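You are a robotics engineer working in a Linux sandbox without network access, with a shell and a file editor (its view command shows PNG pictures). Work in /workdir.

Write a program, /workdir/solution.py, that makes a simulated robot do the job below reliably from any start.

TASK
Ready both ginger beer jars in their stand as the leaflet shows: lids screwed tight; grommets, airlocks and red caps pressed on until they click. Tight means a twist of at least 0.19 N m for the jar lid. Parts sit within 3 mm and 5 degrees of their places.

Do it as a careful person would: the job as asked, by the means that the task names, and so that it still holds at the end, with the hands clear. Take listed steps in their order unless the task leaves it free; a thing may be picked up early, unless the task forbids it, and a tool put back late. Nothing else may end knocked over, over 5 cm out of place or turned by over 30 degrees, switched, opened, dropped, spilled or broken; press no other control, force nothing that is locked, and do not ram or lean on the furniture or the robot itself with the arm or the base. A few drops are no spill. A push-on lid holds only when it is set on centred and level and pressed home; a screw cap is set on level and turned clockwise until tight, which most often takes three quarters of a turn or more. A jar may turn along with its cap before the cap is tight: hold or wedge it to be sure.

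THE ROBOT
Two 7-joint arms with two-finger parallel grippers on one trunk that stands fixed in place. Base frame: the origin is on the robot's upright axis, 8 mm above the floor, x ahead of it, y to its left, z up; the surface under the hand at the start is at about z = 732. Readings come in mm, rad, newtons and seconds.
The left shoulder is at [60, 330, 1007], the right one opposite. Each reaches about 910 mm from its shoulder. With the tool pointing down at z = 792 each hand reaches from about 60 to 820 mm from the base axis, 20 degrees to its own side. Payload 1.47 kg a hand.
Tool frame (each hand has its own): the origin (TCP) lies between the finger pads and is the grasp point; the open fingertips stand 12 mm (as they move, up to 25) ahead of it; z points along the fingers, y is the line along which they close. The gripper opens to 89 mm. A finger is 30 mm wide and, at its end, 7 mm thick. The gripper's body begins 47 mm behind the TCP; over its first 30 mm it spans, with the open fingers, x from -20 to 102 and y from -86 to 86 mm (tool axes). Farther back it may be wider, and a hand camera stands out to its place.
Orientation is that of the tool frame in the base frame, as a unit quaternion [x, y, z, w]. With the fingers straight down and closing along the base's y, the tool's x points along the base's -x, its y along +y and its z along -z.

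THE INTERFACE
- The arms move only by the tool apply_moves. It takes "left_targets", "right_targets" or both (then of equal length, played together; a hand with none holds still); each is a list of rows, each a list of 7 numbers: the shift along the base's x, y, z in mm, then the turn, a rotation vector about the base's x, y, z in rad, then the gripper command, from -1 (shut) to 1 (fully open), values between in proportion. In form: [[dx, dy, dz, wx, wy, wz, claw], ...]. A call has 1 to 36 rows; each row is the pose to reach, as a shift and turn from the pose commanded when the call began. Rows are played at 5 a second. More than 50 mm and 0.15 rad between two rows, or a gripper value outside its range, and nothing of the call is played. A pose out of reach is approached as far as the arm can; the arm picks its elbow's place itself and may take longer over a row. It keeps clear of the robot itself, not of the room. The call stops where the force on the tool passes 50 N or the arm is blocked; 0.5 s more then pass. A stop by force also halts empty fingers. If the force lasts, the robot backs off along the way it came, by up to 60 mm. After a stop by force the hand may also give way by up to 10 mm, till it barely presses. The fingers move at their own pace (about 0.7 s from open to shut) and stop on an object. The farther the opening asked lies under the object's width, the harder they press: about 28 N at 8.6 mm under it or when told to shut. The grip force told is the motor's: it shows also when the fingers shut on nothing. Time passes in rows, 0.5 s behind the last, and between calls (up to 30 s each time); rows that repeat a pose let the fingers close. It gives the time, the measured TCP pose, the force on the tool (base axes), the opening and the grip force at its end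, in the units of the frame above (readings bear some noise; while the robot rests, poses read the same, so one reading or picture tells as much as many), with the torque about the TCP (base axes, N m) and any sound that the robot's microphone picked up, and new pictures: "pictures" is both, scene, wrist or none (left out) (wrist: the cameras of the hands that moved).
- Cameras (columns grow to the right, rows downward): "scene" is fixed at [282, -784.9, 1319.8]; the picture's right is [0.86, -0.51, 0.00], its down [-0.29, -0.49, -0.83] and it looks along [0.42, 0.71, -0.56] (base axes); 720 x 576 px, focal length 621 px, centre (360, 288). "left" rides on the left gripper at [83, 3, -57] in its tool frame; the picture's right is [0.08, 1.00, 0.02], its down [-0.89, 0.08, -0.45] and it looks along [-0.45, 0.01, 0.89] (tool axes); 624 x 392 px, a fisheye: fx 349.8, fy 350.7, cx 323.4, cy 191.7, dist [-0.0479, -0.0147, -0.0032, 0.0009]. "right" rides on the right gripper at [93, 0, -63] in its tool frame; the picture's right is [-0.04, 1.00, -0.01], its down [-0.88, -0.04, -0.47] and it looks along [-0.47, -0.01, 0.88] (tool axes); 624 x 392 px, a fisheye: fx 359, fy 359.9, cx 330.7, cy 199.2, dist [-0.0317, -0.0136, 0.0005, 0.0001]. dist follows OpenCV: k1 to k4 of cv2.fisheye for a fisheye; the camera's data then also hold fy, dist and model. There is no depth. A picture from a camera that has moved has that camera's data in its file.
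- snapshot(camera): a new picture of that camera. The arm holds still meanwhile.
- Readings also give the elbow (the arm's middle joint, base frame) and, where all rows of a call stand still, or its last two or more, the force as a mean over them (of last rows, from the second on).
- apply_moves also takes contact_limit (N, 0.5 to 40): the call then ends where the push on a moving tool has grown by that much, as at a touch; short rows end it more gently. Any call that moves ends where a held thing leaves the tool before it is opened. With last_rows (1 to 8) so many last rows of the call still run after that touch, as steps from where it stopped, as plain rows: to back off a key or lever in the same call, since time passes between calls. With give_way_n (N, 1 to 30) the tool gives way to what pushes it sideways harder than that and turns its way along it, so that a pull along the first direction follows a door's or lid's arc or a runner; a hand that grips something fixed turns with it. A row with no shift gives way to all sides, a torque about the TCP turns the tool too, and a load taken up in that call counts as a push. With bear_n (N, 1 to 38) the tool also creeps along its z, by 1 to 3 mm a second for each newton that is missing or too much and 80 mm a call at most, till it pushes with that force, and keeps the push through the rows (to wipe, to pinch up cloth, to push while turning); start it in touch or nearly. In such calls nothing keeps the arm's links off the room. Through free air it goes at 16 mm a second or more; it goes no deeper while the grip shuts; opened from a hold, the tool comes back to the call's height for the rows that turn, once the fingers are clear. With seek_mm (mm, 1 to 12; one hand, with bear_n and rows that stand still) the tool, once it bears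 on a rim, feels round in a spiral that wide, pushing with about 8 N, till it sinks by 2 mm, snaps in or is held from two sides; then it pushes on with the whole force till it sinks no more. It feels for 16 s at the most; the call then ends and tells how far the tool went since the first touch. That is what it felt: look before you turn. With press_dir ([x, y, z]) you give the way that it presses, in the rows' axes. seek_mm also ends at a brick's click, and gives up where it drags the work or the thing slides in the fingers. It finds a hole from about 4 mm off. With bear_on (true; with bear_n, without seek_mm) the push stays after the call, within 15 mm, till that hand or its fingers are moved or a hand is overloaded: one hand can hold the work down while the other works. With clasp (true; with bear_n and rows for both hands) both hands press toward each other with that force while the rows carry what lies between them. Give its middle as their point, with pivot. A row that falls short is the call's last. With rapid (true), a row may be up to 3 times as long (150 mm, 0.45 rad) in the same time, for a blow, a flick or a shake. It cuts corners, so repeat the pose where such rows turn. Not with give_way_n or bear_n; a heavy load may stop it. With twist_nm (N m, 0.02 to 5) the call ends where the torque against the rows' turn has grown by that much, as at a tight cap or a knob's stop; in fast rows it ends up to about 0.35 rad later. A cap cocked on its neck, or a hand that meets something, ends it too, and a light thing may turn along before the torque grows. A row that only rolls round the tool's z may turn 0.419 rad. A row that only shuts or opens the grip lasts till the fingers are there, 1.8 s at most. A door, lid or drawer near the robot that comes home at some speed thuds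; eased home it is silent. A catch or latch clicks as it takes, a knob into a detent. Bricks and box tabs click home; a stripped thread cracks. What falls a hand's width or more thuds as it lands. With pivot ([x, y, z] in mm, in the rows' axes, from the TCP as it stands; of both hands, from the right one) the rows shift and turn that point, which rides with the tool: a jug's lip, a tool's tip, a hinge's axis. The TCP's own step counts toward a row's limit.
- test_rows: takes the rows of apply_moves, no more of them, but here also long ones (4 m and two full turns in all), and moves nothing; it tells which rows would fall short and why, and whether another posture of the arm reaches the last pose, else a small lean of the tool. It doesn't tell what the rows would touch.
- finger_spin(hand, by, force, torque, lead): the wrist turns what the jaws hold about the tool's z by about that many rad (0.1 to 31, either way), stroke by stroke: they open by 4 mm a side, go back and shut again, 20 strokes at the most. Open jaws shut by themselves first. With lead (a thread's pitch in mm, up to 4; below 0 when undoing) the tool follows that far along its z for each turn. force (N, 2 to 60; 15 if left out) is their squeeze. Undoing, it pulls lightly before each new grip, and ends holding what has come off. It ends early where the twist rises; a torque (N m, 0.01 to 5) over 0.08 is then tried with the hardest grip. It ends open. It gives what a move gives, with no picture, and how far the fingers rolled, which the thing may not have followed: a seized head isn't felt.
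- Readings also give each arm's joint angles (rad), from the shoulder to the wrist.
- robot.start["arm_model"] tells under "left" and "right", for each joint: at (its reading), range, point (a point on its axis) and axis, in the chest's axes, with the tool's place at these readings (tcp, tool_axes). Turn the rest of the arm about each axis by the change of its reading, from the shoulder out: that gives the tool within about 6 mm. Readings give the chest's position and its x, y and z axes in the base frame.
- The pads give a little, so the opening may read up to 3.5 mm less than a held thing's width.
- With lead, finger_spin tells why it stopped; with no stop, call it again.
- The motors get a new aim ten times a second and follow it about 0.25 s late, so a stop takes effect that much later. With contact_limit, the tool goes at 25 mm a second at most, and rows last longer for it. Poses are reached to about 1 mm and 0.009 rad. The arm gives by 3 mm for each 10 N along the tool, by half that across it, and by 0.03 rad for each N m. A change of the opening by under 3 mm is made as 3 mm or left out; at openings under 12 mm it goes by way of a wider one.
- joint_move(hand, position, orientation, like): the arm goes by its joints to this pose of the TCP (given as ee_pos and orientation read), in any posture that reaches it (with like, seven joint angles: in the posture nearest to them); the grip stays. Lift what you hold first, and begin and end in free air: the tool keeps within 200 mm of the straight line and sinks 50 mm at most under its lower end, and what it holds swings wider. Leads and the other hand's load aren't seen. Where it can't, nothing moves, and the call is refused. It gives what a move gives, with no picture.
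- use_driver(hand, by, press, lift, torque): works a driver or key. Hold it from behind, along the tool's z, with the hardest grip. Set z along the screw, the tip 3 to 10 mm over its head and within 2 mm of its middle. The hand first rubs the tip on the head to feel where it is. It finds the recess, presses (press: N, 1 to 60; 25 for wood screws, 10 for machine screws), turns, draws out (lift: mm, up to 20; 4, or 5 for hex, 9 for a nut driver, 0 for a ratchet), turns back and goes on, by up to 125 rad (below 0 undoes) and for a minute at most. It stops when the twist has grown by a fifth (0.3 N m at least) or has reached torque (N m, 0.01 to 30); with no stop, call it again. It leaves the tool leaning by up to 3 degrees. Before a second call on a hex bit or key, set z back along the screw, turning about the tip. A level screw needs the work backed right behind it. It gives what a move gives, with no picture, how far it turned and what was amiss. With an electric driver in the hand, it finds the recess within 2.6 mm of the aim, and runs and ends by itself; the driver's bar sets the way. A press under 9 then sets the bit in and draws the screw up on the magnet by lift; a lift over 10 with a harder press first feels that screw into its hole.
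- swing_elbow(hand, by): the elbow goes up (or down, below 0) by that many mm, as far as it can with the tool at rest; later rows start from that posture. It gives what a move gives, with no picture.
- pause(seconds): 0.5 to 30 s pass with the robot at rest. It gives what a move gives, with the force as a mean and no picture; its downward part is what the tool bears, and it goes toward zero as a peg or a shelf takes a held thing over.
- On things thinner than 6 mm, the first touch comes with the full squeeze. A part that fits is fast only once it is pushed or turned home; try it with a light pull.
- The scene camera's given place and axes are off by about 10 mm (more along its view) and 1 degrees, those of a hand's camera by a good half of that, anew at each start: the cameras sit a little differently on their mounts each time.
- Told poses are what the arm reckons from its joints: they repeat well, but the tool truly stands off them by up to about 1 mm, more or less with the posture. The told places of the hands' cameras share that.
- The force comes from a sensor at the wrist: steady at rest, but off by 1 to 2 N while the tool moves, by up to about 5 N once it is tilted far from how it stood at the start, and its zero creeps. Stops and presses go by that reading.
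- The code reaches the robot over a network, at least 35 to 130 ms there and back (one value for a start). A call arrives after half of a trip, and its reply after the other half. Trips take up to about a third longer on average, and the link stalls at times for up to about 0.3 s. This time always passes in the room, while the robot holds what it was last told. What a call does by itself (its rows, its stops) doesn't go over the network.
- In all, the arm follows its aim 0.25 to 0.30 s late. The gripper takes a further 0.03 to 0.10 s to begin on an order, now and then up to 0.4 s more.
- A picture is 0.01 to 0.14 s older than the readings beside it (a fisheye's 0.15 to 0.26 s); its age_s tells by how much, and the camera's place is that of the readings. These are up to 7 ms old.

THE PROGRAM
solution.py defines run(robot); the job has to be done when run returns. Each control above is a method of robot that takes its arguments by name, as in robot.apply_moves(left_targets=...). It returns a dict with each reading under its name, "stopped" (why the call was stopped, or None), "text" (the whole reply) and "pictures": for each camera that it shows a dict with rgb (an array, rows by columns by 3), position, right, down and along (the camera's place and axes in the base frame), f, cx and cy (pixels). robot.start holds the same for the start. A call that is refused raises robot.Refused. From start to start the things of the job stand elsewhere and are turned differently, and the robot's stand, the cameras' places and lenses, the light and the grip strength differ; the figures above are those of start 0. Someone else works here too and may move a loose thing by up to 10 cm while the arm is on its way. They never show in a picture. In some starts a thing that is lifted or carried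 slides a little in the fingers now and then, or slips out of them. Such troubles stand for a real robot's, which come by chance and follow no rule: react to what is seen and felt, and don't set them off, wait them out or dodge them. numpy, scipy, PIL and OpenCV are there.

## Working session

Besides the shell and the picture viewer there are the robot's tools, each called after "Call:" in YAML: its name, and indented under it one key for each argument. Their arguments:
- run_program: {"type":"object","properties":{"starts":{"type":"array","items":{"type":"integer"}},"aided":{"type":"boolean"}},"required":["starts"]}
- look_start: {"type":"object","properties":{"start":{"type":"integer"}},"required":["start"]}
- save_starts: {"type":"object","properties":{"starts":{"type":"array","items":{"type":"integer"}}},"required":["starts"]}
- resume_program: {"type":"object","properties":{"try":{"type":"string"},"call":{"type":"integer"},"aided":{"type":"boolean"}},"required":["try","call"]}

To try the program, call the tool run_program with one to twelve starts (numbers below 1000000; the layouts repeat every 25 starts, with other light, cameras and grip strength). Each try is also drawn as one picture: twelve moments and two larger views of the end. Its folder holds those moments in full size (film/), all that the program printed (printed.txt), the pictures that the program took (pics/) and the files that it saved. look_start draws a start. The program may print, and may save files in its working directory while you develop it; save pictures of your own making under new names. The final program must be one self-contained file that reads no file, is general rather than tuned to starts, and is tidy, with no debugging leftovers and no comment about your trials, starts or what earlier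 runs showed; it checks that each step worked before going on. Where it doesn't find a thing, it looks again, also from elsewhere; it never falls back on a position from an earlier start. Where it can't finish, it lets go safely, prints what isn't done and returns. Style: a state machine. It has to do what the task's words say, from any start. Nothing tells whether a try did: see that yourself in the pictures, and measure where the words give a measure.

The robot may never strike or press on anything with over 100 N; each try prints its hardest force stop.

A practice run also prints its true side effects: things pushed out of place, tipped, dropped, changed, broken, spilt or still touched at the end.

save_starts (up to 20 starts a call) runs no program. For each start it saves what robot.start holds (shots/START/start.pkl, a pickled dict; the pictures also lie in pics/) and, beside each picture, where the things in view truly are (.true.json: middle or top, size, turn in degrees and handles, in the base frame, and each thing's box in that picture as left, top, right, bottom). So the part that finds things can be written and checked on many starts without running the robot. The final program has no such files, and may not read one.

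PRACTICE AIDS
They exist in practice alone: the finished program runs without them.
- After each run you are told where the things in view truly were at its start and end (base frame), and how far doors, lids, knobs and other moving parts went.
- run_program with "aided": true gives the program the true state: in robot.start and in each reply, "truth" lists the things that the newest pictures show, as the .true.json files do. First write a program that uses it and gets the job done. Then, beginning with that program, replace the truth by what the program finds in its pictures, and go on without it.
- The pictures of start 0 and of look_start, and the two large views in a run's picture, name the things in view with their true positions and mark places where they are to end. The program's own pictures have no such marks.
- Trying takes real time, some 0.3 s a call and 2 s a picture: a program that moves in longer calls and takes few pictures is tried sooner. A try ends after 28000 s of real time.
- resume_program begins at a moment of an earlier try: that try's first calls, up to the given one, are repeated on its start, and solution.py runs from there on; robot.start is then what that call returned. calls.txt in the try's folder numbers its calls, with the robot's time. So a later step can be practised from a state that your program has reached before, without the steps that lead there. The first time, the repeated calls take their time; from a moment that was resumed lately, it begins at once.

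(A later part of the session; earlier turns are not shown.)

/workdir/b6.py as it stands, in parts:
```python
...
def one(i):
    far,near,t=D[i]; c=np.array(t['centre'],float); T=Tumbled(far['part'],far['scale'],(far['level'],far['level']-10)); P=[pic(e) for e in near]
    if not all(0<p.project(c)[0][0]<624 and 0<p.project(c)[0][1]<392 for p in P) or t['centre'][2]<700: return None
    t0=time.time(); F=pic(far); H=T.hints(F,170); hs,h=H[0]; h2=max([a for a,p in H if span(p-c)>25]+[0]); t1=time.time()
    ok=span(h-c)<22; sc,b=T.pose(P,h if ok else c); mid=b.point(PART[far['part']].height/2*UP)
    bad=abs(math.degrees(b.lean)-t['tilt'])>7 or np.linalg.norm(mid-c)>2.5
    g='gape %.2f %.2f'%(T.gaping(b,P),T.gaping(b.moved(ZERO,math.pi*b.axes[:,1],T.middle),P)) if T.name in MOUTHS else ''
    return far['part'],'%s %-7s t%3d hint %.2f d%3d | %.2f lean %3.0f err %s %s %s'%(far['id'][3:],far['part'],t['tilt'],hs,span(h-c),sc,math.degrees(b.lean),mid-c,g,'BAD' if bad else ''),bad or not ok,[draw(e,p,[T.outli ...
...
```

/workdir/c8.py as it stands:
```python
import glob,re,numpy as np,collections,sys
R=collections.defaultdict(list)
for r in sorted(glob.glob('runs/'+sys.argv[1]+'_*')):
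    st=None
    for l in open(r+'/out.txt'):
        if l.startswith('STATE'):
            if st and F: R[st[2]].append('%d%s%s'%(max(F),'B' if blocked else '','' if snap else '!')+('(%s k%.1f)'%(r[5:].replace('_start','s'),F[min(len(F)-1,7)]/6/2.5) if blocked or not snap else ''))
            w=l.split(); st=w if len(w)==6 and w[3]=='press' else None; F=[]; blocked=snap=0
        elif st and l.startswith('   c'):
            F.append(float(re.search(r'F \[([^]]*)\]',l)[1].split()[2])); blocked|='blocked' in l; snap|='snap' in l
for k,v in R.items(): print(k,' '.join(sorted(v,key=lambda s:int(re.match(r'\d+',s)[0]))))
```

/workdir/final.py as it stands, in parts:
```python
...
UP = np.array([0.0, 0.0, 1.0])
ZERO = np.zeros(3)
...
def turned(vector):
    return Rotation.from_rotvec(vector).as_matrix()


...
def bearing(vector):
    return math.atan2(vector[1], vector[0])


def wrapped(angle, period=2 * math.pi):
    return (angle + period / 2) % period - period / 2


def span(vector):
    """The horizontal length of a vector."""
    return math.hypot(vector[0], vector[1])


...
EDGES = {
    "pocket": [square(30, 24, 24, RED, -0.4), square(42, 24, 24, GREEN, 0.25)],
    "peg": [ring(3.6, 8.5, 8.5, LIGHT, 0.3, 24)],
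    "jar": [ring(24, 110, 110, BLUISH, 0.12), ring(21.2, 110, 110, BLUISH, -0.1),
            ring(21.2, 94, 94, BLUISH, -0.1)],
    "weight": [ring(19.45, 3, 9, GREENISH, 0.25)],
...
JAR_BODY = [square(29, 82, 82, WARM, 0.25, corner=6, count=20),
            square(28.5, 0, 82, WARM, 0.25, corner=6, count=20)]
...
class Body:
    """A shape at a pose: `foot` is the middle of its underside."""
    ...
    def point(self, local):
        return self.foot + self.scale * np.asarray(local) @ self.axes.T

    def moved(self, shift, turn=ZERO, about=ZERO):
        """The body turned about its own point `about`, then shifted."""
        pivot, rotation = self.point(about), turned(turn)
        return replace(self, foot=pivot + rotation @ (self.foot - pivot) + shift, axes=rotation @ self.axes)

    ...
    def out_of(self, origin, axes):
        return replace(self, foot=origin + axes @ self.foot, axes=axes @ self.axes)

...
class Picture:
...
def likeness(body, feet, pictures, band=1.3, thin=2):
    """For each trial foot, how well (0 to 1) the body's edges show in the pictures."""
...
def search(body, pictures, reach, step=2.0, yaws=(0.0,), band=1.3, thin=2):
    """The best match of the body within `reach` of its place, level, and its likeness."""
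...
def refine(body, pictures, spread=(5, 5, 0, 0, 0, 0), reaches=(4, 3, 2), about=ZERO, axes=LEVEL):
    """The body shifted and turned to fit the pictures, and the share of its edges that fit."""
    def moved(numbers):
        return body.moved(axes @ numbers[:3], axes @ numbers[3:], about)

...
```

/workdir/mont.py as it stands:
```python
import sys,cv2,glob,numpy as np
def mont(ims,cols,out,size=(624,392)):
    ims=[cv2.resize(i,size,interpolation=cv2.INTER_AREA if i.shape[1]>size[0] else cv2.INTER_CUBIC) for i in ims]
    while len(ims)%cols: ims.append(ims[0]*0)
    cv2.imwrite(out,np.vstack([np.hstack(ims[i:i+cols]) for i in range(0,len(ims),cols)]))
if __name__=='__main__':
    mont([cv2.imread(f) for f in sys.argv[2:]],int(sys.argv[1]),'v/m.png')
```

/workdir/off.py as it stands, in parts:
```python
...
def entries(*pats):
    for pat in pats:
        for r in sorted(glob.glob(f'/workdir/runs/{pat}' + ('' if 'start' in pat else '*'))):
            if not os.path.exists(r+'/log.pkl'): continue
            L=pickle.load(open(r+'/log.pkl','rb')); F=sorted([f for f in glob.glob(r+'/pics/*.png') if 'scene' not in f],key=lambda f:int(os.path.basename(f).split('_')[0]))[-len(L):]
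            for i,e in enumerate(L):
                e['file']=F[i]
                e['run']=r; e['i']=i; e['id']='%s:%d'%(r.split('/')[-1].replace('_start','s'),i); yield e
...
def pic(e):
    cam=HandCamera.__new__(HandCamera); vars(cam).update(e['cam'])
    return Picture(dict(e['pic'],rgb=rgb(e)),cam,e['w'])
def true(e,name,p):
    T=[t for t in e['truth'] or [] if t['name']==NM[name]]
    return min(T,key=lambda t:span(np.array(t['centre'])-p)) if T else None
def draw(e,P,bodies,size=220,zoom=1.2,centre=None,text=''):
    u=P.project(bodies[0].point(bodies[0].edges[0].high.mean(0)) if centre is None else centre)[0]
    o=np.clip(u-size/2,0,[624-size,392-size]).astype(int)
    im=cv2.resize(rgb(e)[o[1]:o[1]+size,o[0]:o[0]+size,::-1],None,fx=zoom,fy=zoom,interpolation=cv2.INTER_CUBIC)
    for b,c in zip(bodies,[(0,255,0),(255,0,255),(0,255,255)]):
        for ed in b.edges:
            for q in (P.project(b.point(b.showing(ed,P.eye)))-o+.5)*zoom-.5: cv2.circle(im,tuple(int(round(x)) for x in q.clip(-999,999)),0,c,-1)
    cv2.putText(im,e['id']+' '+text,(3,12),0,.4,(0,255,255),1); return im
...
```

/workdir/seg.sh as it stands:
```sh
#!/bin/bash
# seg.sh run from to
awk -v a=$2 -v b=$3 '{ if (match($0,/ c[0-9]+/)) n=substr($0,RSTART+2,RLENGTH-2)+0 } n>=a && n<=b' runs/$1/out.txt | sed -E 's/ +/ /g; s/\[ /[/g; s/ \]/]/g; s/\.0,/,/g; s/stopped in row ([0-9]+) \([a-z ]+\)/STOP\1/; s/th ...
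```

View /workdir/v/m.png

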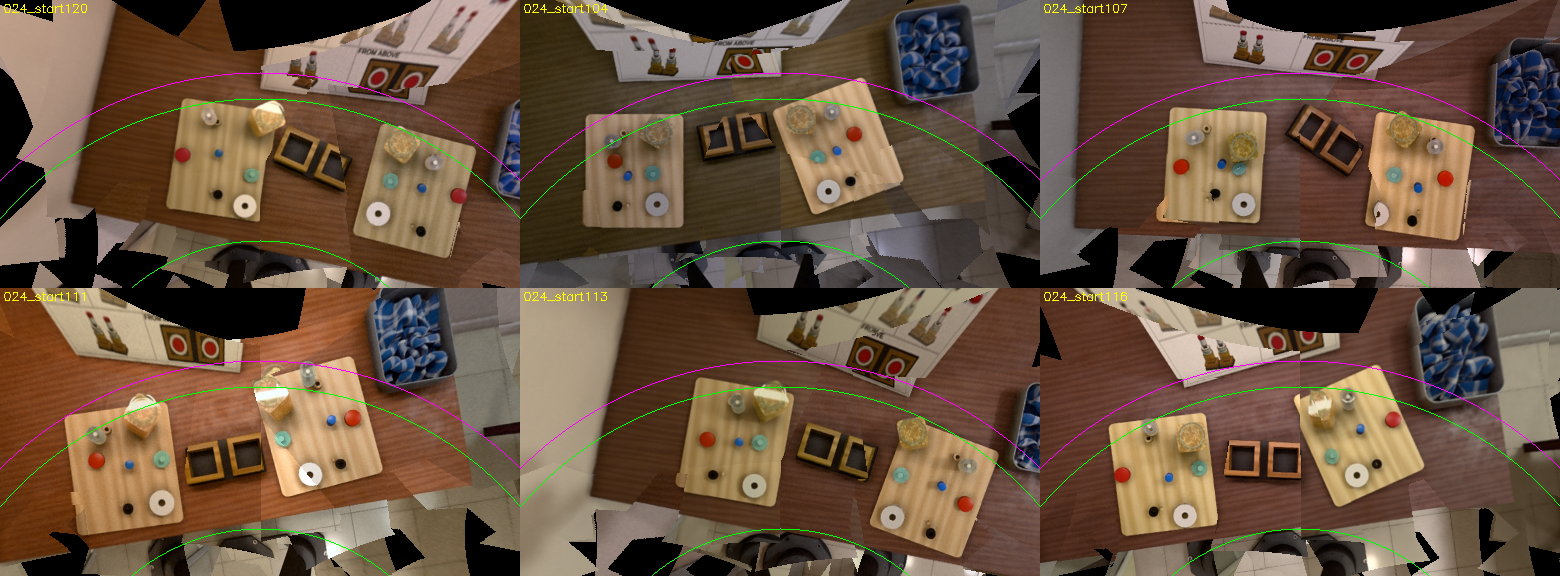

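```bash
cd /workdir && ./seg.sh 024_start120 40 92 1| cut -c1-150 | sed -E 's/ j \[.*//' | grep -v "search ?" | head -90
```

```text
 pic 14 c40 [726, -363, 799.0] y-126 t0 [747, 851.0]
 refine jar 0.91 [726.4 -362.3 747.5] yaw 53.3 lean 0.0 err [0.4 0.7] -0.7
 c41 r 5 [723. -362.2 945.9] F [0.1 0.5 -3.6] T [-0.07, 0.02, -0.05] w 44.8 27.6
STATE right jar carry c41 t74
 c42 r 11 [629.2 -196.6 946.2] F [0. 0. -3.8] T [0, -0.01, -0.02] w 44.8 28.0
 pic 15 c43 [632, -197, 882.0] y-114 t0 [829, 934.0]
 refine jar 0.87 [632.7 -196.2 830.2] yaw 66.1 lean 0.2 err [0.7 0.8] 0.1
 refine jar 0.67 [631.6 -196.4 829.7] yaw 62.7 lean 0.4 err [-0.4 0.6] -3.3
HELD right jar err [0.2 0.6 0.2] tt 0
 search pocket 0.87 [682.3 -188.1 751.] yaw 66.2 lean 0.0
 refine pocket 0.90 [681.2 -188.2 751.] yaw 65.7 lean 0.0
STATE right jar set c43 t77
 c44 r 10 [678.3 -188.3 895.3] F [0.1 0. -3.7] T [-0.01, 0.01, -0.01] w 44.8 28.1
 c45 r 24 [678.7 -188.2 887.4] F [-0.6 -0.2 -2.8] T [-0.07, -0.01, -0.04] w 44.8 27.7
 c46 r 3 [679. -189.3 890.1] F [-0.2 0.1 -3.9] T [-0.02, -0.04, -0.02] w 44.8 27.8
 c47 r 20 [679.5 -189.2 887.5] F [0.4 -0.1 -2.3] T [0.03, 0.03, -0.04] w 44.8 27.7
 c48 r 3 [677.1 -189.3 890.4] F [0. 0.2 -4.] T [-0.03, -0.01, -0.03] w 44.8 27.5
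 c49 r 20 [677.3 -189.1 889.3] F [0.5 -0.1 -1.6] T [0.03, -0.11, -0.05] w 44.8 27.7
 c50 r 3 [677.6 -188.5 891.8] F [-0.4 -0.1 -3.6] T [0.01, -0.06, -0.02] w 44.8 27.4
 c51 r 22 [678.1 -188.5 887.1] F [1.2 -1.5 -1.2] T [-0.13, -0.08, -0.04] w 44.8 27.8
 c52 r 3 [677.6 -189.3 890.] F [0. 0.1 -4.1] T [-0.02, -0.02, -0.02] w 44.8 28.1
 c53 r 20 [678. -189.3 885.5] F [-0.1 0.6 -3.9] T [0.06, -0.04, -0.03] w 44.8 27.4
 c54 r 3 [677.5 -188.9 889.7] F [0. 0.2 -3.7] T [-0.02, 0, -0.03] w 44.8 27.4
 c55 r 19 [677.2 -188.3 886.8] F [-0.3 0.1 -2.5] T [-0.01, -0.01, -0.09] w 44.8 28.1
 c56 r 3 [679.8 -190.5 889.4] F [0. 0.1 -3.3] T [-0.02, -0.02, -0.02] w 44.8 27.4
 c57 r 20 [680. -190.1 889.4] F [0.1 0. -2.1] T [-0.1, -0.07, -0.03] w 44.8 27.6
STATE right jar carry c57 t100
 c58 r 8 [628.9 -201. 946.7] F [-0.1 0.1 -3.6] T [-0.03, -0.02, -0.04] w 44.8 27.5
 pic 16 c59 [632, -200, 883.0] y-112 t1 [830, 935.0]
 refine jar 0.82 [631.3 -199.4 830.2] yaw 65.5 lean 0.4 err [-0.7 0.6] -2.5
 refine jar 0.67 [631.9 -199.7 830.2] yaw 63.9 lean 0.3 err [-0.1 0.3] -4.1
HELD right jar err [-0.5 0.3 -0.9] tt 1
 search pocket 0.87 [682.2 -188.2 751.] yaw 66.9 lean 0.0
 refine pocket 0.78 [681.3 -188.4 751.] yaw 66.0 lean 0.0
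STATE right jar set c59 t102
 c60 r 10 [678.1 -189.1 895.5] F [-0.2 0. -3.8] T [-0.01, -0.04, -0.01] w 44.8 27.2
 c61 r 24 [678. -189.6 887.4] F [0. -0.3 -2.] T [-0.04, -0.01, -0.03] w 44.8 28.3
 c62 r 3 [679.7 -188.1 889.8] F [-0.3 0.1 -3.7] T [-0.03, -0.04, -0.03] w 44.8 27.5
 c63 r 20 [679.9 -188.4 888.2] F [-0.7 -0.5 -2.8] T [-0.06, 0.05, -0.04] w 44.8 27.8
 c64 r 3 [677.5 -188.4 891.4] F [-0.1 0. -4.2] T [0.01, -0.03, -0.02] w 44.8 26.9
 c65 r 21 [677.8 -188.9 887.4] F [0.6 -0.2 -1.8] T [-0.03, -0.07, -0.04] w 44.8 27.5
 c66 r 3 [677.6 -187.1 889.4] F [-0.3 0. -3.6] T [-0.02, -0.04, -0.03] w 44.8 27.5
 c67 r 20 [678.4 -187.2 889.2] F [-0.3 0. -2.5] T [0.02, -0.09, -0.03] w 44.8 27.6
 c68 r 3 [678.4 -189.7 891.7] F [0. 0.3 -4.] T [-0.05, -0.01, -0.04] w 44.8 27.0
 c69 r 22 [678.3 -189.3 887.3] F [0.2 0.6 -2.] T [0.02, -0.09, -0.03] w 44.8 27.6
 c70 r 3 [677.4 -189.3 890.2] F [-0.1 -0.3 -4.] T [0.04, -0.02, -0.01] w 44.8 27.1
 c71 r 20 [678. -188.8 887.3] F [0.2 0. -1.7] T [0.04, -0.08, -0.05] w 44.8 26.6
 c72 r 3 [679.2 -189.2 889.7] F [-0.4 0.2 -3.9] T [-0.04, -0.07, -0.02] w 44.8 27.1
 c73 r 20 [678.8 -189.1 889.] F [-0.7 0.3 -2.] T [-0.01, -0.09, -0.03] w 44.8 27.2
 c74 r 3 [681.3 -189. 891.9] F [-0.3 0. -3.8] T [-0.02, -0.05, -0.02] w 44.8 27.4
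 c75 r 21 [681.4 -188.6 889.1] F [-0.5 0.4 -2.7] T [-0.04, -0.05, -0.03] w 44.8 26.9
 c76 r 3 [675.4 -189.2 891.2] F [-0.3 -0.1 -3.8] T [0, -0.03, -0.02] w 44.8 27.1
 c77 r 22 [676.1 -188.8 887.] F [0. 0.2 -2.] T [-0.03, -0.07, -0.07] w 44.8 27.3
 c78 r 3 [680. -187.4 889.3] F [-0.3 0.2 -3.6] T [-0.05, -0.03, -0.03] w 44.8 27.2
 c79 r 20 [680.1 -187.5 889.] F [-0.1 0. -2.3] T [0, -0.08, -0.03] w 44.8 27.3
 c80 r 3 [676.4 -190.8 891.9] F [0. 0. -3.7] T [0, 0, -0.02] w 44.8 27.1
 c81 r 21 [677.1 -190.2 887.1] F [0.1 1.8 -3.9] T [0.16, -0.09, -0.05] w 44.8 27.0
 c82 r 3 [681.1 -190.2 890.3] F [-0.3 0.2 -3.7] T [-0.04, -0.05, -0.03] w 44.5 27.3
 c83 r 20 [681.1 -189.4 888.6] F [-0.4 0.2 -2.3] T [0.01, -0.08, 0.0] w 44.5 26.9
 c84 r 3 [675.4 -189. 891.2] F [-0.2 0. -4.1] T [-0.01, -0.03, -0.02] w 44.5 27.0
 c85 r 21 [676.1 -188.8 867.6] F [1.5 -0.6 -1.8] T [-0.04, -0.15, -0.08] w 44.5 26.7
SETZ jar 0.0
 c86 r 1 [675.9 -189.2 867.7] F [1.2 -1.6 -2.] T [-0.12, -0.15, -0.07] w 44.5 26.4
 c87 r 2 [676. -188.8 867.5] F [-0.3 -0.2 -0.2] T [0.02, -0.06, -0.02] w 55.2 0.2
STATE right jar check c87 t149
 c88 r 4 [675.9 -188.8 897.7] F [-0.3 0.1 -0.4] T [-0.02, -0.06, -0.02] w 55.2 0.1
 c89 r 5 [646.6 -195.8 911.8] F [-0.4 0. -0.5] T [-0.01, -0.08, -0.02] w 88.0 0.0
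 pic 17 c90 [682, -189, 803.0] y-113 t0 [750, 855.0]
 search jar 1.00 [682.3 -188.4 751.] yaw 0.0 lean 0.0 err [0.3 0.6] 23.0
 refine jar 0.87 [682.5 -188. 751.] yaw -0.0 lean 0.0 err [0.5 1.] 23.0
STATE right jar tick_off c90 t152
STATE right jar choose c90 t152
 c91 r 1 [646.7 -195.8 911.8] F [-0.5 0.1 -0.3] T [-0.03, -0.1, -0.03] w 88.0 0.1
 c92 r 9 [389.3 -330. 1020.9] F [-0.2 0. -0.2] T [-0.02, -0.06, -0.02] w 88.0 0.0
STATE left jar find c92 t155
```

```bash
cd /workdir && cat > d5.py <<'E'
from off import *
np.set_printoptions(precision=1)
rows=[];ims=[]
def yerr(b,t): return math.degrees(wrapped(b.yaw-math.radians(t['yaw']),math.pi/2))
for r in sorted(glob.glob('runs/01[4578]_*')+glob.glob('runs/024*')):
    prev=None
    for e in entries(r[5:]):
        if e['part']=='jar' and e['state']=='carry' and prev=='lift':
            P=pic(e); t=true(e,'jar',P.tcp); b0=Body(EDGES['jar'],*e['held'],e['scale']).out_of(P.tcp,P.tool); plane=turned((bearing(P.tool[:,1])+math.pi/2)*UP)
            b1,s=search(replace(b0,edges=JAR_BODY),[P],0,yaws=np.radians(np.arange(-9,10)),band=.8,thin=1)
            b2,sh=refine(replace(b1,edges=EDGES['jar']+JAR_BODY),[P],(1,1,1,.02,.02,.05),(4,3,2,2),110*UP,plane)
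            rows.append((e['id'],yerr(b0,t),yerr(b1,t),yerr(b2,t),s,sh))
            if abs(rows[-1][3])>1.7 or abs(rows[-1][1])>2: 
                print(e['id'],np.array(rows[-1][1:4]),'%.2f %.2f'%(s,sh),t['tilt']); bt=replace(b0,edges=JAR_BODY).moved(ZERO,-math.radians(yerr(b0,t))*UP); ims.append(draw(e,P,[bt,replace(b2,edges=JAR_BODY)],size=260,zoom=1.5))
A=np.array([r[1:] for r in rows]); print(len(A),A[:,:3].std(0),np.percentile(abs(A[:,:3]),[50,90,100],axis=0))
mont(ims[-8:],4,'v/m.png',(390,390))
E
python d5.py
```

```text
Traceback (most recent call last):
  File "/workdir/d5.py", line 15, in <module>
    A=np.array([r[1:] for r in rows]); print(len(A),A[:,:3].std(0),np.percentile(abs(A[:,:3]),[50,90,100],axis=0))
                                                    ~^^^^^^
IndexError: too many indices for array: array is 1-dimensional, but 2 were indexed
```

View /workdir/v/m.png

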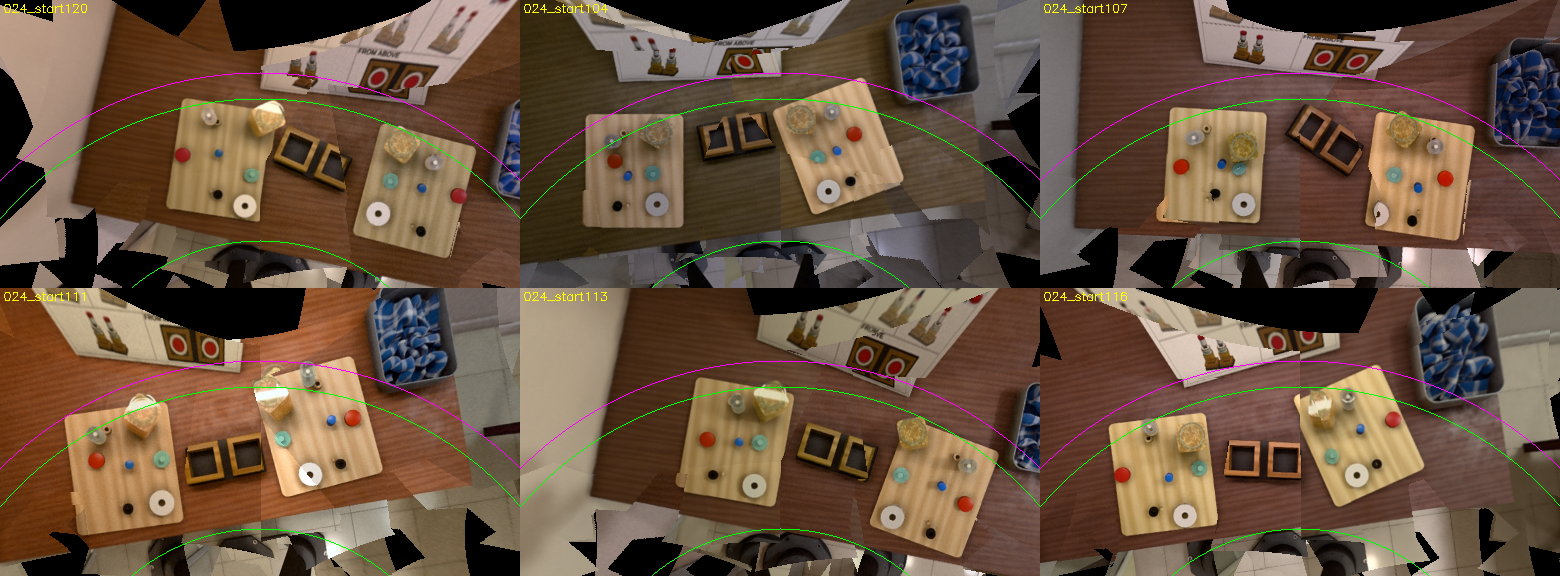

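```bash
cd /workdir && python - <<'E'
s=open('d5.py').read()
s=s.replace("A=np.array([r[1:]","        prev=e['state']\nA=np.array([r[1:]")
open('d5.py','w').write(s)
E
python d5.py
```

```text
014s20:15 [ 2.8  1.8 -0.7] 0.82 0.73 1
014s21:15 [-4.2  2.8 -1.2] 0.70 0.77 1
014s21:20 [-4.7 -0.7 -0.6] 0.62 0.76 1
014s34:15 [-4.6 -0.6 -0.4] 0.67 0.82 1
014s34:25 [ 3.6 -1.4  0.4] 0.49 0.74 0
015s30:15 [ 4.  -1.   0.7] 0.51 0.49 0
018s105:12 [ 0.2 -0.8  2.4] 0.85 0.68 0
018s109:25 [4.2 3.2 1.9] 0.61 0.71 0
024s114:20 [-0.4 -4.4 -2. ] 0.75 0.70 0
024s120:15 [ 0.1 -4.9 -3.3] 0.79 0.67 0
99 [1.2 2.  0.7] [[0.3 1.1 0.4]
 [1.1 3.5 1.1]
 [4.7 5.2 3.3]]
```

View /workdir/v/m.png

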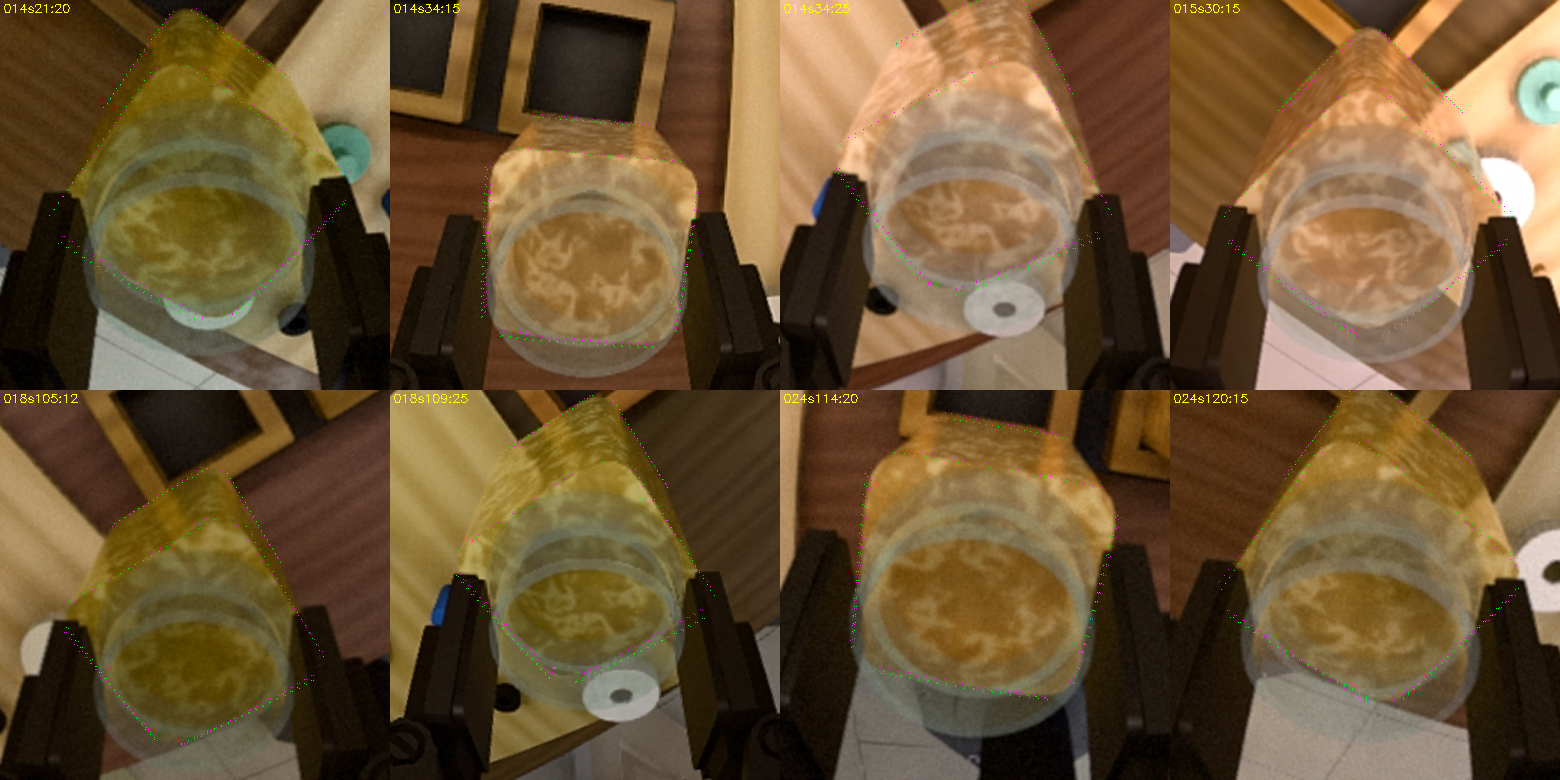

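```bash
cd /workdir && cat > d6.py <<'E'
from off import *
np.set_printoptions(precision=1)
rows=[];ids=[];pos=[]
def yerr(b,t): return math.degrees(wrapped(b.yaw-math.radians(t['yaw']),math.pi/2))
for r in sorted(glob.glob('runs/01[4578]_*')+glob.glob('runs/024*')):
    prev=None
    for e in entries(r[5:]):
        if e['part']=='jar' and e['state']=='carry' and prev=='lift':
            P=pic(e); t=true(e,'jar',P.tcp); b0=Body(EDGES['jar']+JAR_BODY,*e['held'],e['scale']).out_of(P.tcp,P.tool); plane=turned((bearing(P.tool[:,1])+math.pi/2)*UP)
            def rf(b,re=(4,3,2,2)): return refine(b,[P],(1,1,1,.02,.02,.05),re,110*UP,plane)
            b1,s=search(replace(b0,edges=JAR_BODY),[P],0,yaws=np.radians(np.arange(-9,10)),band=.8,thin=1)
            old=rf(replace(b1,edges=b0.edges))[0]
            A=rf(b0)[0]; B=rf(b0,(6,5,4,3,2,2))[0]; B2=rf(b0,(4,4,4,3,3,2,2))[0]
            M=[rf(b0.moved(ZERO,math.radians(y)*UP),(4,4,3,3,2,2)) for y in (-6,-3,0,3,6)]
            C=max(M,key=lambda m:m[1])[0]; D=sorted(M,key=lambda m:wrapped(m[0].yaw-b0.yaw))[2][0]
            F=max(M,key=lambda m:likeness(replace(m[0],edges=JAR_BODY),m[0].foot,[P],.8,1))[0]
            al=(b0,old,A,B,B2,C,D,F); rows.append([yerr(b,t) for b in al]); ids.append(e['id']); pos.append([span(b.point(55*UP)-t['centre']) for b in al])
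        prev=e['state']
A=np.array(rows); np.set_printoptions(precision=2); print(len(A),A.mean(0),A.std(0),np.percentile(abs(A),[50,90,100],axis=0),np.mean(pos,0),sep='\n')
for i in np.argsort(-abs(A).max(1))[:10]: print(ids[i],A[i])
E
python d6.py
```

```text
99
[-0.01  0.07  0.09  0.13  0.13  0.11  0.12  0.11]
[1.15 0.74 0.61 0.73 0.69 0.69 0.68 0.84]
[[0.27 0.44 0.37 0.41 0.38 0.41 0.37 0.47]
 [1.05 1.09 0.89 1.17 0.9  1.01 0.94 1.29]
 [4.74 3.27 2.11 2.83 2.76 2.97 2.76 4.27]]
[0.94 0.78 0.78 0.84 0.8  0.78 0.79 0.81]
014s21:20 [-4.74 -0.65 -0.71 -0.69 -0.77 -0.61 -0.67 -1.03]
014s34:15 [-4.62 -0.41 -0.82 -0.75 -0.72 -0.29 -0.91 -0.91]
018s105:12 [0.23 2.41 1.84 2.83 2.76 2.97 2.76 4.27]
018s109:25 [4.22 1.89 2.11 2.05 2.16 1.48 2.01 1.81]
014s21:15 [-4.16 -1.2  -1.38 -1.38 -1.29 -1.29 -1.32 -1.11]
015s30:15 [3.95 0.74 1.09 0.41 0.46 1.02 1.02 0.72]
014s34:25 [3.57 0.36 0.53 0.48 0.43 0.69 0.42 0.69]
024s120:15 [ 0.14 -3.27 -0.85 -1.08 -0.96 -1.35 -0.71 -1.35]
014s20:15 [ 2.83 -0.68 -0.62 -0.73 -0.65 -0.57 -0.66 -0.35]
024s105:20 [0.76 1.09 1.09 2.21 2.19 2.17 2.17 2.55]
```

```bash
cd /workdir && ./seg.sh 024_start104 62 85 | cut -c1-130 | grep -v "search ?" | head -40; ./seg.sh 024_start114 394 425 | cut -c1-150 | grep -v "search\|refine" | head -50
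```

```text
 c62 l 5 [756. 308.9 941.7] F [0.5 -0.1 -3.6] w 45.7 28.0 
STATE left jar carry c62 t107
 c63 l 11 [698.3 186.7 942.7] F [0.1 -0.2 -3.7] w 45.7 28.2 
 pic 20 c64 [701, 185, 878.0] y-168 t0 [826, 931.0]
 refine jar 0.86 [701. 185. 825.6] yaw -169.1 lean 0.1 err [0. -0.] -1.1
 refine jar 0.83 [700.9 185.4 824.9] yaw -168.1 lean 0.2 err [-0.1 0.4] -0.1
HELD left jar err [-0.7 -0.2 0.4] tt 0
 search pocket 0.88 [742.5 158. 745.9] yaw 10.9 lean 0.0
 refine pocket 0.71 [741.6 158.3 745.9] yaw 10.8 lean 0.0
STATE left jar set c64 t110
 c65 l 10 [738.3 158.8 892.8] F [0.3 -0.2 -3.8] w 45.4 27.1 
 c66 l 24 [739.2 159.3 885.1] F [1.7 0.3 -1.5] w 45.4 27.7 STOP10: touch
 c67 l 3 [738.7 158.2 887.1] F [0.1 0. -3.6] w 45.4 27.5 
 c68 l 21 [738.9 159.2 885.2] F [1.9 0.8 -2.1] w 45.4 27.7 STOP6: touch
 c69 l 3 [737. 159.6 887.8] F [0.1 -0.3 -3.6] w 45.4 27.3 
 c70 l 21 [738.1 159.7 885.8] F [1.7 0. -1.5] w 45.4 27.6 STOP6: touch
 c71 l 3 [738.7 159.9 888.1] F [0. -0.1 -3.5] w 45.4 27.1 
 c72 l 22 [738.4 160.3 883.5] F [-0.4 -0.2 -3.4] w 45.4 27.8 STOP6: touch
 c73 l 3 [737.6 159.1 887.9] F [0. -0.3 -3.6] w 45.4 27.5 
 c74 l 20 [737.8 158.8 885.3] F [1.9 0.5 -1.4] w 45.4 27.7 STOP6: touch
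 c75 l 3 [738.3 159.9 888.1] F [0.1 -0.1 -3.2] w 45.4 27.2 
 c76 l 21 [738.8 160.5 885.] F [0.5 0.2 -1.6] w 45.4 27.2 STOP7: touch
 c77 l 3 [737.6 158.4 887.6] F [0. -0.1 -3.5] w 45.4 27.2 
 c78 l 21 [738.3 158.4 885.6] F [2. 0.6 -1.4] w 45.4 27.3 STOP6: touch
STATE left jar carry c78 t134
 c79 l 8 [696.6 187.6 943.] F [0.2 0. -3.5] w 45.4 27.7 
 pic 21 c80 [699, 186, 878.0] y-167 t1 [825, 931.0]
 refine jar 0.72 [699.2 186. 825.3] yaw -169.1 lean 0.1 err [0.2 -0.] -2.1
 refine jar 0.84 [700.5 185.1 824.8] yaw -166.8 lean 1.0 err [1.5 -0.9] 0.2
HELD left jar err [0.3 -0. 0.2] SLIDE [1.4 -0. 0.9] lean 1.0 new err [0.7 -0.4 -0.4] tt 1
 search pocket 0.90 [742.6 157.3 745.9] yaw 10.8 lean 0.0
 refine pocket 0.72 [741.8 158.2 745.9] yaw 10.8 lean 0.0
STATE left jar set c80 t136
 c81 l 10 [738.8 158.9 893.3] F [0. -0.3 -3.6] w 45.4 27.4 
 c82 l 24 [739.5 158.8 864.3] F [0. 0.1 -1.3] w 45.4 27.1 STOP24: touch
SETZ jar -0.5
 c83 l 1 [739.5 158.8 864.3] F [0. -0.2 -2.1] w 45.4 27.1 
 c84 l 2 [738.8 158.9 864.8] F [-0.1 -0.2 0.2] w 56.2 0.1 
STATE left jar check c84 t146
 c85 l 4 [738.9 158.9 893.8] F [-0.2 0. 0.1] w 56.2 0.0 
 c394 l 7 [670.8 -82.1 949.9] F [-0.2 -0.1 0.5] w 30.5 28.0 
 c395 l 17 [671. -82.5 932.5] F [-0.2 -0.2 1.7] w 30.5 27.6 STOP17: touch
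SETZ airlock 0.4
 c396 l 1 [671.1 -82.3 932.6] F [0.3 0. 1.2] w 30.5 27.4 
 c397 l 2 [670.9 -82.3 932.3] F [0. 0.1 0.6] w 40.3 0.1 
STATE left airlock check c397 t608
 c398 l 5 [670.8 -81.9 968.4] F [-0.1 -0.2 0.] w 40.3 0.0 
 c399 l 5 [645.9 -65.2 983.1] F [0.2 -0.3 0.5] w 88.5 0.2 
 pic 61 c400 [674, -85, 892.0] y141 t0 [859, 925.0]
STATE left airlock press c400 t611
 c401 l 8 [680.1 -88. 959.9] F [-0.1 0. 0.5] w 24.1 0.1 
 c402 l 10 [680.3 -88.3 952.1] F [0. -0.2 0.7] w 24.1 0.1 STOP7: touch
 c403 l 1 [680. -88. 951.9] F [0.3 -0.5 3.5] w 24.4 0.4 
 c404 l 1 [679.6 -87.7 951.8] F [0.5 -0.7 6.] w 24.4 0.3 
 c405 l 1 [680.2 -88.2 951.7] F [0.2 -0.1 7.3] w 24.4 1.0 
 c406 l 1 [679.8 -88. 951.6] F [0.1 -0.2 10.1] w 24.9 1.2 
 c407 l 1 [679.5 -88.8 951.9] F [0.5 0.8 13.8] w 22.4 7.1 
 c408 l 1 [681.9 -85.1 950.] F [1.9 2.5 12.5] w 24.4 2.1 
 c409 l 1 [680.8 -87.2 948.2] F [1.7 1.4 14.] w 24.1 7.4 
 c410 l 1 [679.9 -87.3 943.1] F [2. 1.2 11.2] w 22.4 3.3 
 c411 l 4 [680.3 -88.2 952.3] F [0.2 0.1 1.1] w 24.1 0.0 STOP4: the held thing left the tool
 c412 l 1 [680.4 -88. 952.2] F [0.1 0. 0.8] w 24.1 0.1 
 c413 l 3 [680.5 -89.3 967.2] F [-0.4 0.2 0.1] w 24.1 0.0 
STATE left airlock find c413 t626
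 c414 l 1 [680.4 -89.4 968.2] F [-0.4 -0.1 0.1] w 24.1 0.0 
 c415 l 4 [628.7 -53.2 967.9] F [0. -0.2 0.5] w 87.6 0.0 
 pic 62 c416 [674, -84, 892.0] y144 t0 [859, 925.0]
STATE left airlock grasp c416 t628
 c417 l 4 [671.4 -82.8 972.9] F [-0.3 -0.6 0.9] w 42.3 0.3 
 c418 l 3 [671.3 -82.8 972.7] F [-0.4 -0.2 0.4] w 42.3 0.1 
 pic 63 c419 [674, -84, 892.0] y144 t0 [859, 925.0]
 c420 l 13 [670.4 -82.3 929.9] F [-0.1 -0.3 0.6] w 42.3 0.1 
 c421 l 2 [670.4 -82.4 930.2] F [-0.1 -0.5 0.5] w 30.5 27.8 
STATE left airlock lift c421 t636
 pic 64 c422 [674, -85, 892.0] y144 t0 [859, 925.0]
 c423 l 12 [670.2 -82.4 936.1] F [-0.1 0. 0.] w 30.5 28.1 
 c424 l 2 [670.6 -82.1 958.1] F [-0.2 -0.3 0.5] w 30.5 27.9 
STATE left airlock carry c424 t640
 c425 l 5 [630. -54.7 957.9] F [0. -0.4 0.6] w 30.5 28.0 
```

```bash
cd /workdir && cat runs/020*/printed.txt | cut -c1-200; cat runs/021*/printed.txt | cut -c1-200; python c9.py 024; python c8.py 024; grep -n "airlock press" runs/024_start114/out.txt runs/024_start104/out.txt runs/024_start110/out.txt; grep CAL runs/024_start114/out.txt
```

```text
w 13 11.9 tilt 0.48 heel [-0.  -0.2 -1.1] [-0.1  0.   0.4] True
w 16.5 15.8 tilt 0.48 heel [ 0.2  0.5 -1.6] [ 0.  -0.3  0.9] True
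w 20 20.2 tilt 0.48 heel [-0.2  0.1 -2. ] [0.1 0.  1. ] True
w 23.5 24.5 tilt 0.48 heel [-0.2 -0.  -2.5] [ 0.  -0.6  1.2] True
w 27 27.7 tilt 0.48 heel [ 0.4 -0.4 -2.5] [ 0.2 -0.1  0.4] True
w 30.5 31.3 tilt 0.48 heel [ 0.1  0.5 -2.8] [ 0.2 -0.3  0.5] True
w 15 14.8 tilt 0.48 heel [-0.3  0.1 -1. ] [ 0.  -0.1  0. ] True
w 18.5 18.4 tilt 0.48 heel [ 0.1 -0.3 -0.3] [0.  0.  0.6] True
w 22 22.3 tilt 0.48 heel [-0.4  0.3 -0.2] [-0.1  0.1  0.3] True
w 25.5 25.2 tilt 0.48 heel [ 0.2 -0.2 -0.1] [0.2 0.  0.7] True
w 29 29.5 tilt 0.48 heel [ 0.4  0.1 -2.2] [-0.2 -0.2  0.1] True
off 0 w 17 17.6 z -0.2 -4.0 Fy 3.8 21:1.9 22:1.9 24:1.8 clicks 0
off 0 w 26 26.6 z -0.4 -1.1 Fy -0.2 22:0.0 23:0.0 25:0.4 clicks 0
off 0 w 14 11.2 z -0.5 -11.0 Fy -0.7 20:-1.0 23:0.4 24:-0.4 clicks 1
off 0 w 22.5 23.8 z -1.4 -0.6 Fy 1.1 20:0.2 22:0.2 25:0.0 clicks 1
off 1.3 w 17 15.8 z -1.6 -9.8 Fy -0.8 17:-1.3 21:-1.2 24:-1.2 clicks 1
off 1.3 w 26 24.5 z -1.5 -0.8 Fy -0.9 20:-0.2 22:-0.1 24:-0.2 clicks 1
off 1.3 w 14 10.8 z -1.7 -9.0 Fy -1.8 20:-1.6 21:-1.2 24:-1.1 clicks 1
off 1.3 w 22.5 23.8 z -1.4 -0.7 Fy 0.4 20:0.2 22:0.2 25:0.2 clicks 1
off -1.3 w 17 16.9 z -1.4 -1.3 Fy -0.2 20:-0.2 21:-0.2 24:0.1 clicks 1
off -1.3 w 26 28.8 z -1.6 -13.7 Fy -1.4 20:-0.8 22:-0.7 24:-0.7 clicks 1
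off -1.3 w 14 10.4 z -1.5 -9.8 Fy 1.1 22:0.4 23:0.5 26:0.4 clicks 1
off -1.3 w 22.5 23.0 z -1.2 -0.9 Fy -0.3 20:0.1 22:-0.2 24:-0.0 clicks 1
bear 12 [ 1.8  1.6 11.7] [-1.7 -0.7 -0.5] None stops so far: 1
bear 24 [ 3.4  2.6 23.6] [-4.  -1.6 -1.2] None stops so far: 1
bear 32 [0.8 1.  2.4] [-3.7 -2.1  0.1] stopped in row 10 (right hand): the arm was blocked (hand on something outside); the commanded pose is now the measured one stops so far: 2 | stopped in row 10 (
bear 38 [0.9 1.  3.3] [-6.9 -3.5  0.2] stopped in row 10 (right hand): the arm was blocked (hand on something outside); the commanded pose is now the measured one stops so far: 3 | stopped in row 10 (
24
024s114 l t0 aim [7.1 0.8] maxdrift [0.9 3.5 3.9] F [ 0.7  2.2 13.5] w 24.1>24.1
024s115 r t0 aim [10.5  0.7] maxdrift [1.1 1.6 0.8] F [ 0.2 -0.2 16.3] w 24.8>23.2
024s120 l t0 aim [2.5 0.1] maxdrift [1.4 0.6 0.7] F [-0.1  0.  16.3] w 22.7>23.2
024s116 r t0 aim [10.2 -0.1] maxdrift [0.9 0.5 1.3] F [ 0.1 -0.4 17.6] w 24.0>24.3
024s117 r t0 aim [10.7 -0. ] maxdrift [1.  0.5 0.8] F [-0.2  0.4 17.3] w 23.6>24.0
024s104 l t0 aim [11.3 -0.2] maxdrift [0.9 0.4 1.1] F [-0.2 -0.8 17.2] w 23.8>24.1
024s114 r t0 aim [11.9  0.5] maxdrift [1.  0.4 0.4] F [-0.1 -0.5 16.3] w 24.1>24.4
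024s107 r t0 aim [10.3 -1.1] maxdrift [1.  0.4 0.6] F [ 0.3 -0.6 17.5] w 23.3>24.1
024s114 l t0 aim [7.8 0.2] maxdrift [0.9 0.4 0.9] F [ 0.6 -0.3 15.7] w 24.1>24.4
024s113 r t0 aim [10.8 -0.8] maxdrift [0.4 0.4 1. ] F [ 0.2 -0.3 15.8] w 24.5>24.7
024s119 r t0 aim [11.5  0.6] maxdrift [0.9 0.4 0.9] F [ 0.2  0.2 15.2] w 23.3>23.5
024s110 r t0 aim [ 7.6 -0.2] maxdrift [1.2 0.3 0.6] F [ 0.1  0.2 16.1] w 24.0>24.5
grommet 11 11 12 13 14 15 15 15 15 15 15 16 16 16 16 16 16 16 17 17 17 18 18
airlock 14!(024s114 k0.8) 15 15 15 15 16 16 16 16 16 16 16 16 16 16 16 16 17 17 17 17 17 17 17
cap 14 15 15 15 16 16 16 16 16 16 16 16 16 16 16 16 16 17 17 17 17 18 18
runs/024_start114/out.txt:640:STATE right airlock press c369 t561
runs/024_start114/out.txt:694:STATE left airlock press c400 t611
runs/024_start114/out.txt:748:STATE left airlock press c433 t653
runs/024_start104/out.txt:690:STATE right airlock press c398 t608
runs/024_start104/out.txt:747:STATE left airlock press c432 t662
runs/024_start110/out.txt:680:STATE right airlock press c401 t630
runs/024_start110/out.txt:736:STATE left airlock press c434 t685
CAL share 0.87 z 750.0 s 0.954 [ 4.3  4.  12.5] [647.0, 107.0, 758.0] y166 t0 [750.0, 766.0]
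CAL share 0.87 z 750.0 s 0.958 [-1.7 -3.3 -1.6] [558.0, -311.0, 758.0] y31 t0 [750.0, 766.0]
```

```bash
cd /workdir && ./seg.sh 024_start113 512 532 | cut -c1-150 | grep -v "search\|refine"; ./seg.sh 024_start115 380 400 | cut -c1-150 | grep -v "search"; grep -h -o "heard:[^|]*" runs/0[12]*/out.txt | sort | uniq -c
```

```text
 c512 r 14 [665. -196.4 935.5] F [-0.8 0.1 1.6] w 36.5 27.5 STOP14: touch
SETZ cap 0.2
 c513 r 1 [664.1 -196.1 935.6] F [0. 0.8 1.] w 36.5 27.9 
 c514 r 2 [664.1 -196.1 935.6] F [-0.7 -0.2 1.1] w 47.3 0.1 
STATE right cap check c514 t791
 c515 r 4 [664.4 -196. 960.6] F [-0.5 0. 0.8] w 47.3 0.0 
 c516 r 5 [635. -202.9 976.1] F [-0.6 0.1 0.7] w 88.3 0.0 
 pic 83 c517 [667, -195, 913.0] y-175 t0 [907, 919.0]
STATE right cap press c517 t794
 c518 r 8 [676.8 -193. 954.2] F [-0.6 -0.2 0.6] w 24.0 0.0 
 c519 r 10 [677.4 -192.9 946.1] F [-0.3 -0.2 1.6] w 24.0 0.1 STOP8: touch
 c520 r 1 [677. -192.9 946.1] F [0.5 0.3 3.7] w 24.0 0.4 
 c521 r 1 [677.5 -192.7 945.9] F [-0.7 0.1 7.] w 24.0 0.0 
 c522 r 1 [677.1 -192.9 945.8] F [-0.1 0.1 9.2] w 24.0 0.0 
 c523 r 1 [677.4 -192.8 945.6] F [-0.8 -0.1 12.7] w 24.0 0.0 
 c524 r 1 [677. -192.8 945.4] F [-0.3 0. 14.5] w 24.5 0.7 
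 c525 r 1 [677.2 -192.8 945.3] F [-0.5 -0.3 16.7] w 24.5 1.3 
 c526 r 6 [676.9 -192.9 946.] F [0.1 0.1 2.] w 24.0 0.8 
 c527 r 7 [677.4 -193.5 946.1] F [-0.7 -0.3 1.5] w 24.0 0.1 heard: snap, pop
 c528 r 9 [677.2 -193.3 945.9] F [-0.4 -0.4 0.7] w 24.0 0.0 heard: snap
 c529 r 1 [677.2 -193.3 946.] F [-0.8 -0.6 1.] w 24.0 0.1 
 c530 r 3 [677.9 -193.9 960.7] F [-0.6 -0.1 0.5] w 24.0 0.1 
STATE right cap tick_off c530 t812
STATE right cap choose c530 t812
 c531 r 1 [677.7 -193.2 963.3] F [-0.9 0. 0.6] w 24.0 0.1 
 c532 r 10 [389.3 -330.8 1020.9] F [-0.8 0.1 0.6] w 24.0 0.0 
STATE left cap find c532 t816
 c380 r 2 [585.6 -284.3 780.7] F [1.8 -0.7 2.] w 20.0 5.1 
STATE right grommet lift c380 t555
 pic 49 c381 [587, -284, 753.0] y-23 t0 [745, 760.0]
 refine grommet 0.80 [587.3 -283.3 746.5] yaw 0.0 lean 0.0 err [0.3 0.7] 
 c382 r 7 [584.8 -284.3 908.6] F [-0.1 -0.2 -0.3] w 20.0 4.9 
STATE right grommet carry c382 t558
 c383 r 12 [653.9 -79.7 908.8] F [0.7 -0.6 0.1] w 20.0 4.8 
 pic 50 c384 [655, -79, 881.0] y-16 t0 [873, 888.0]
 refine grommet 0.70 [655.4 -78.3 874.2] yaw 6.2 lean 0.1 err [0.4 0.7] 
HELD right grommet err [0.2 1. 0.3] tt 0
 refine lid 0.67 [701.1 -59.8 845.1] yaw -0.0 lean 0.0 err [-0.9 2.2] 
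STATE right grommet set c384 t561
 c385 r 7 [699.4 -59.3 900.] F [0.3 -0.2 0.] w 23.2 14.8 
 c386 r 12 [699.7 -59.6 895.3] F [0.4 -0.6 0.4] w 23.2 15.8 STOP8: touch
 c387 r 3 [699.7 -59.6 898.2] F [0.4 -0.6 -0.2] w 23.2 15.8 
 c388 r 10 [700.2 -61.1 893.9] F [-0.1 -0.6 -0.2] w 23.2 15.6 STOP7: touch
 c389 r 3 [698. -60.7 896.9] F [0.3 -0.4 -0.2] w 23.2 14.8 
 c390 r 9 [697.9 -60.4 895.1] F [0.6 -0.8 0.4] w 23.2 15.4 STOP6: touch
 c391 r 3 [698.9 -59.7 897.7] F [0.3 -0.4 0.] w 23.2 15.6 
 c392 r 10 [699.3 -59.4 895.2] F [0.2 -0.8 0.6] w 23.2 15.3 STOP7: touch
 c393 r 3 [698.6 -61.6 898.] F [0.4 -0.5 -0.1] w 23.2 15.1 
 c394 r 10 [699.7 -62.2 892.7] F [1.3 -0.3 -0.5] w 23.2 15.3 STOP9: touch
SETZ grommet 2.1
 c395 r 1 [698.5 -61.8 893.3] F [1.9 -0.6 -0.7] w 23.2 14.8 
 c396 r 2 [698.4 -61.8 893.4] F [0.7 -0.5 -0.1] w 33.5 0.1 
STATE right grommet check c396 t580
 c397 r 3 [698.7 -62. 915.6] F [0.4 -0.6 0.2] w 33.5 0.1 heard: thud
 c398 r 5 [670.9 -73.1 931.7] F [0.5 -0.2 -0.1] w 88.3 0.1 
 pic 51 c399 [667, -172, 756.0] y-36 t90 [741, 772.0]
 c400 r 5 [647.3 -82.8 951.7] F [0.4 -0.6 0.] w 88.3 0.0 
      1 heard: crash, thud, thud
      1 heard: pop 
      1 heard: pop, thud
    253 heard: snap
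     41 heard: snap 
      2 heard: snap, pop
     60 heard: thud
     27 heard: thud 
      3 heard: thud, thud
      2 heard: thud, thud 
      1 heard: thud, thud, thud
      2 heard: thud, thud, thud, thud
```

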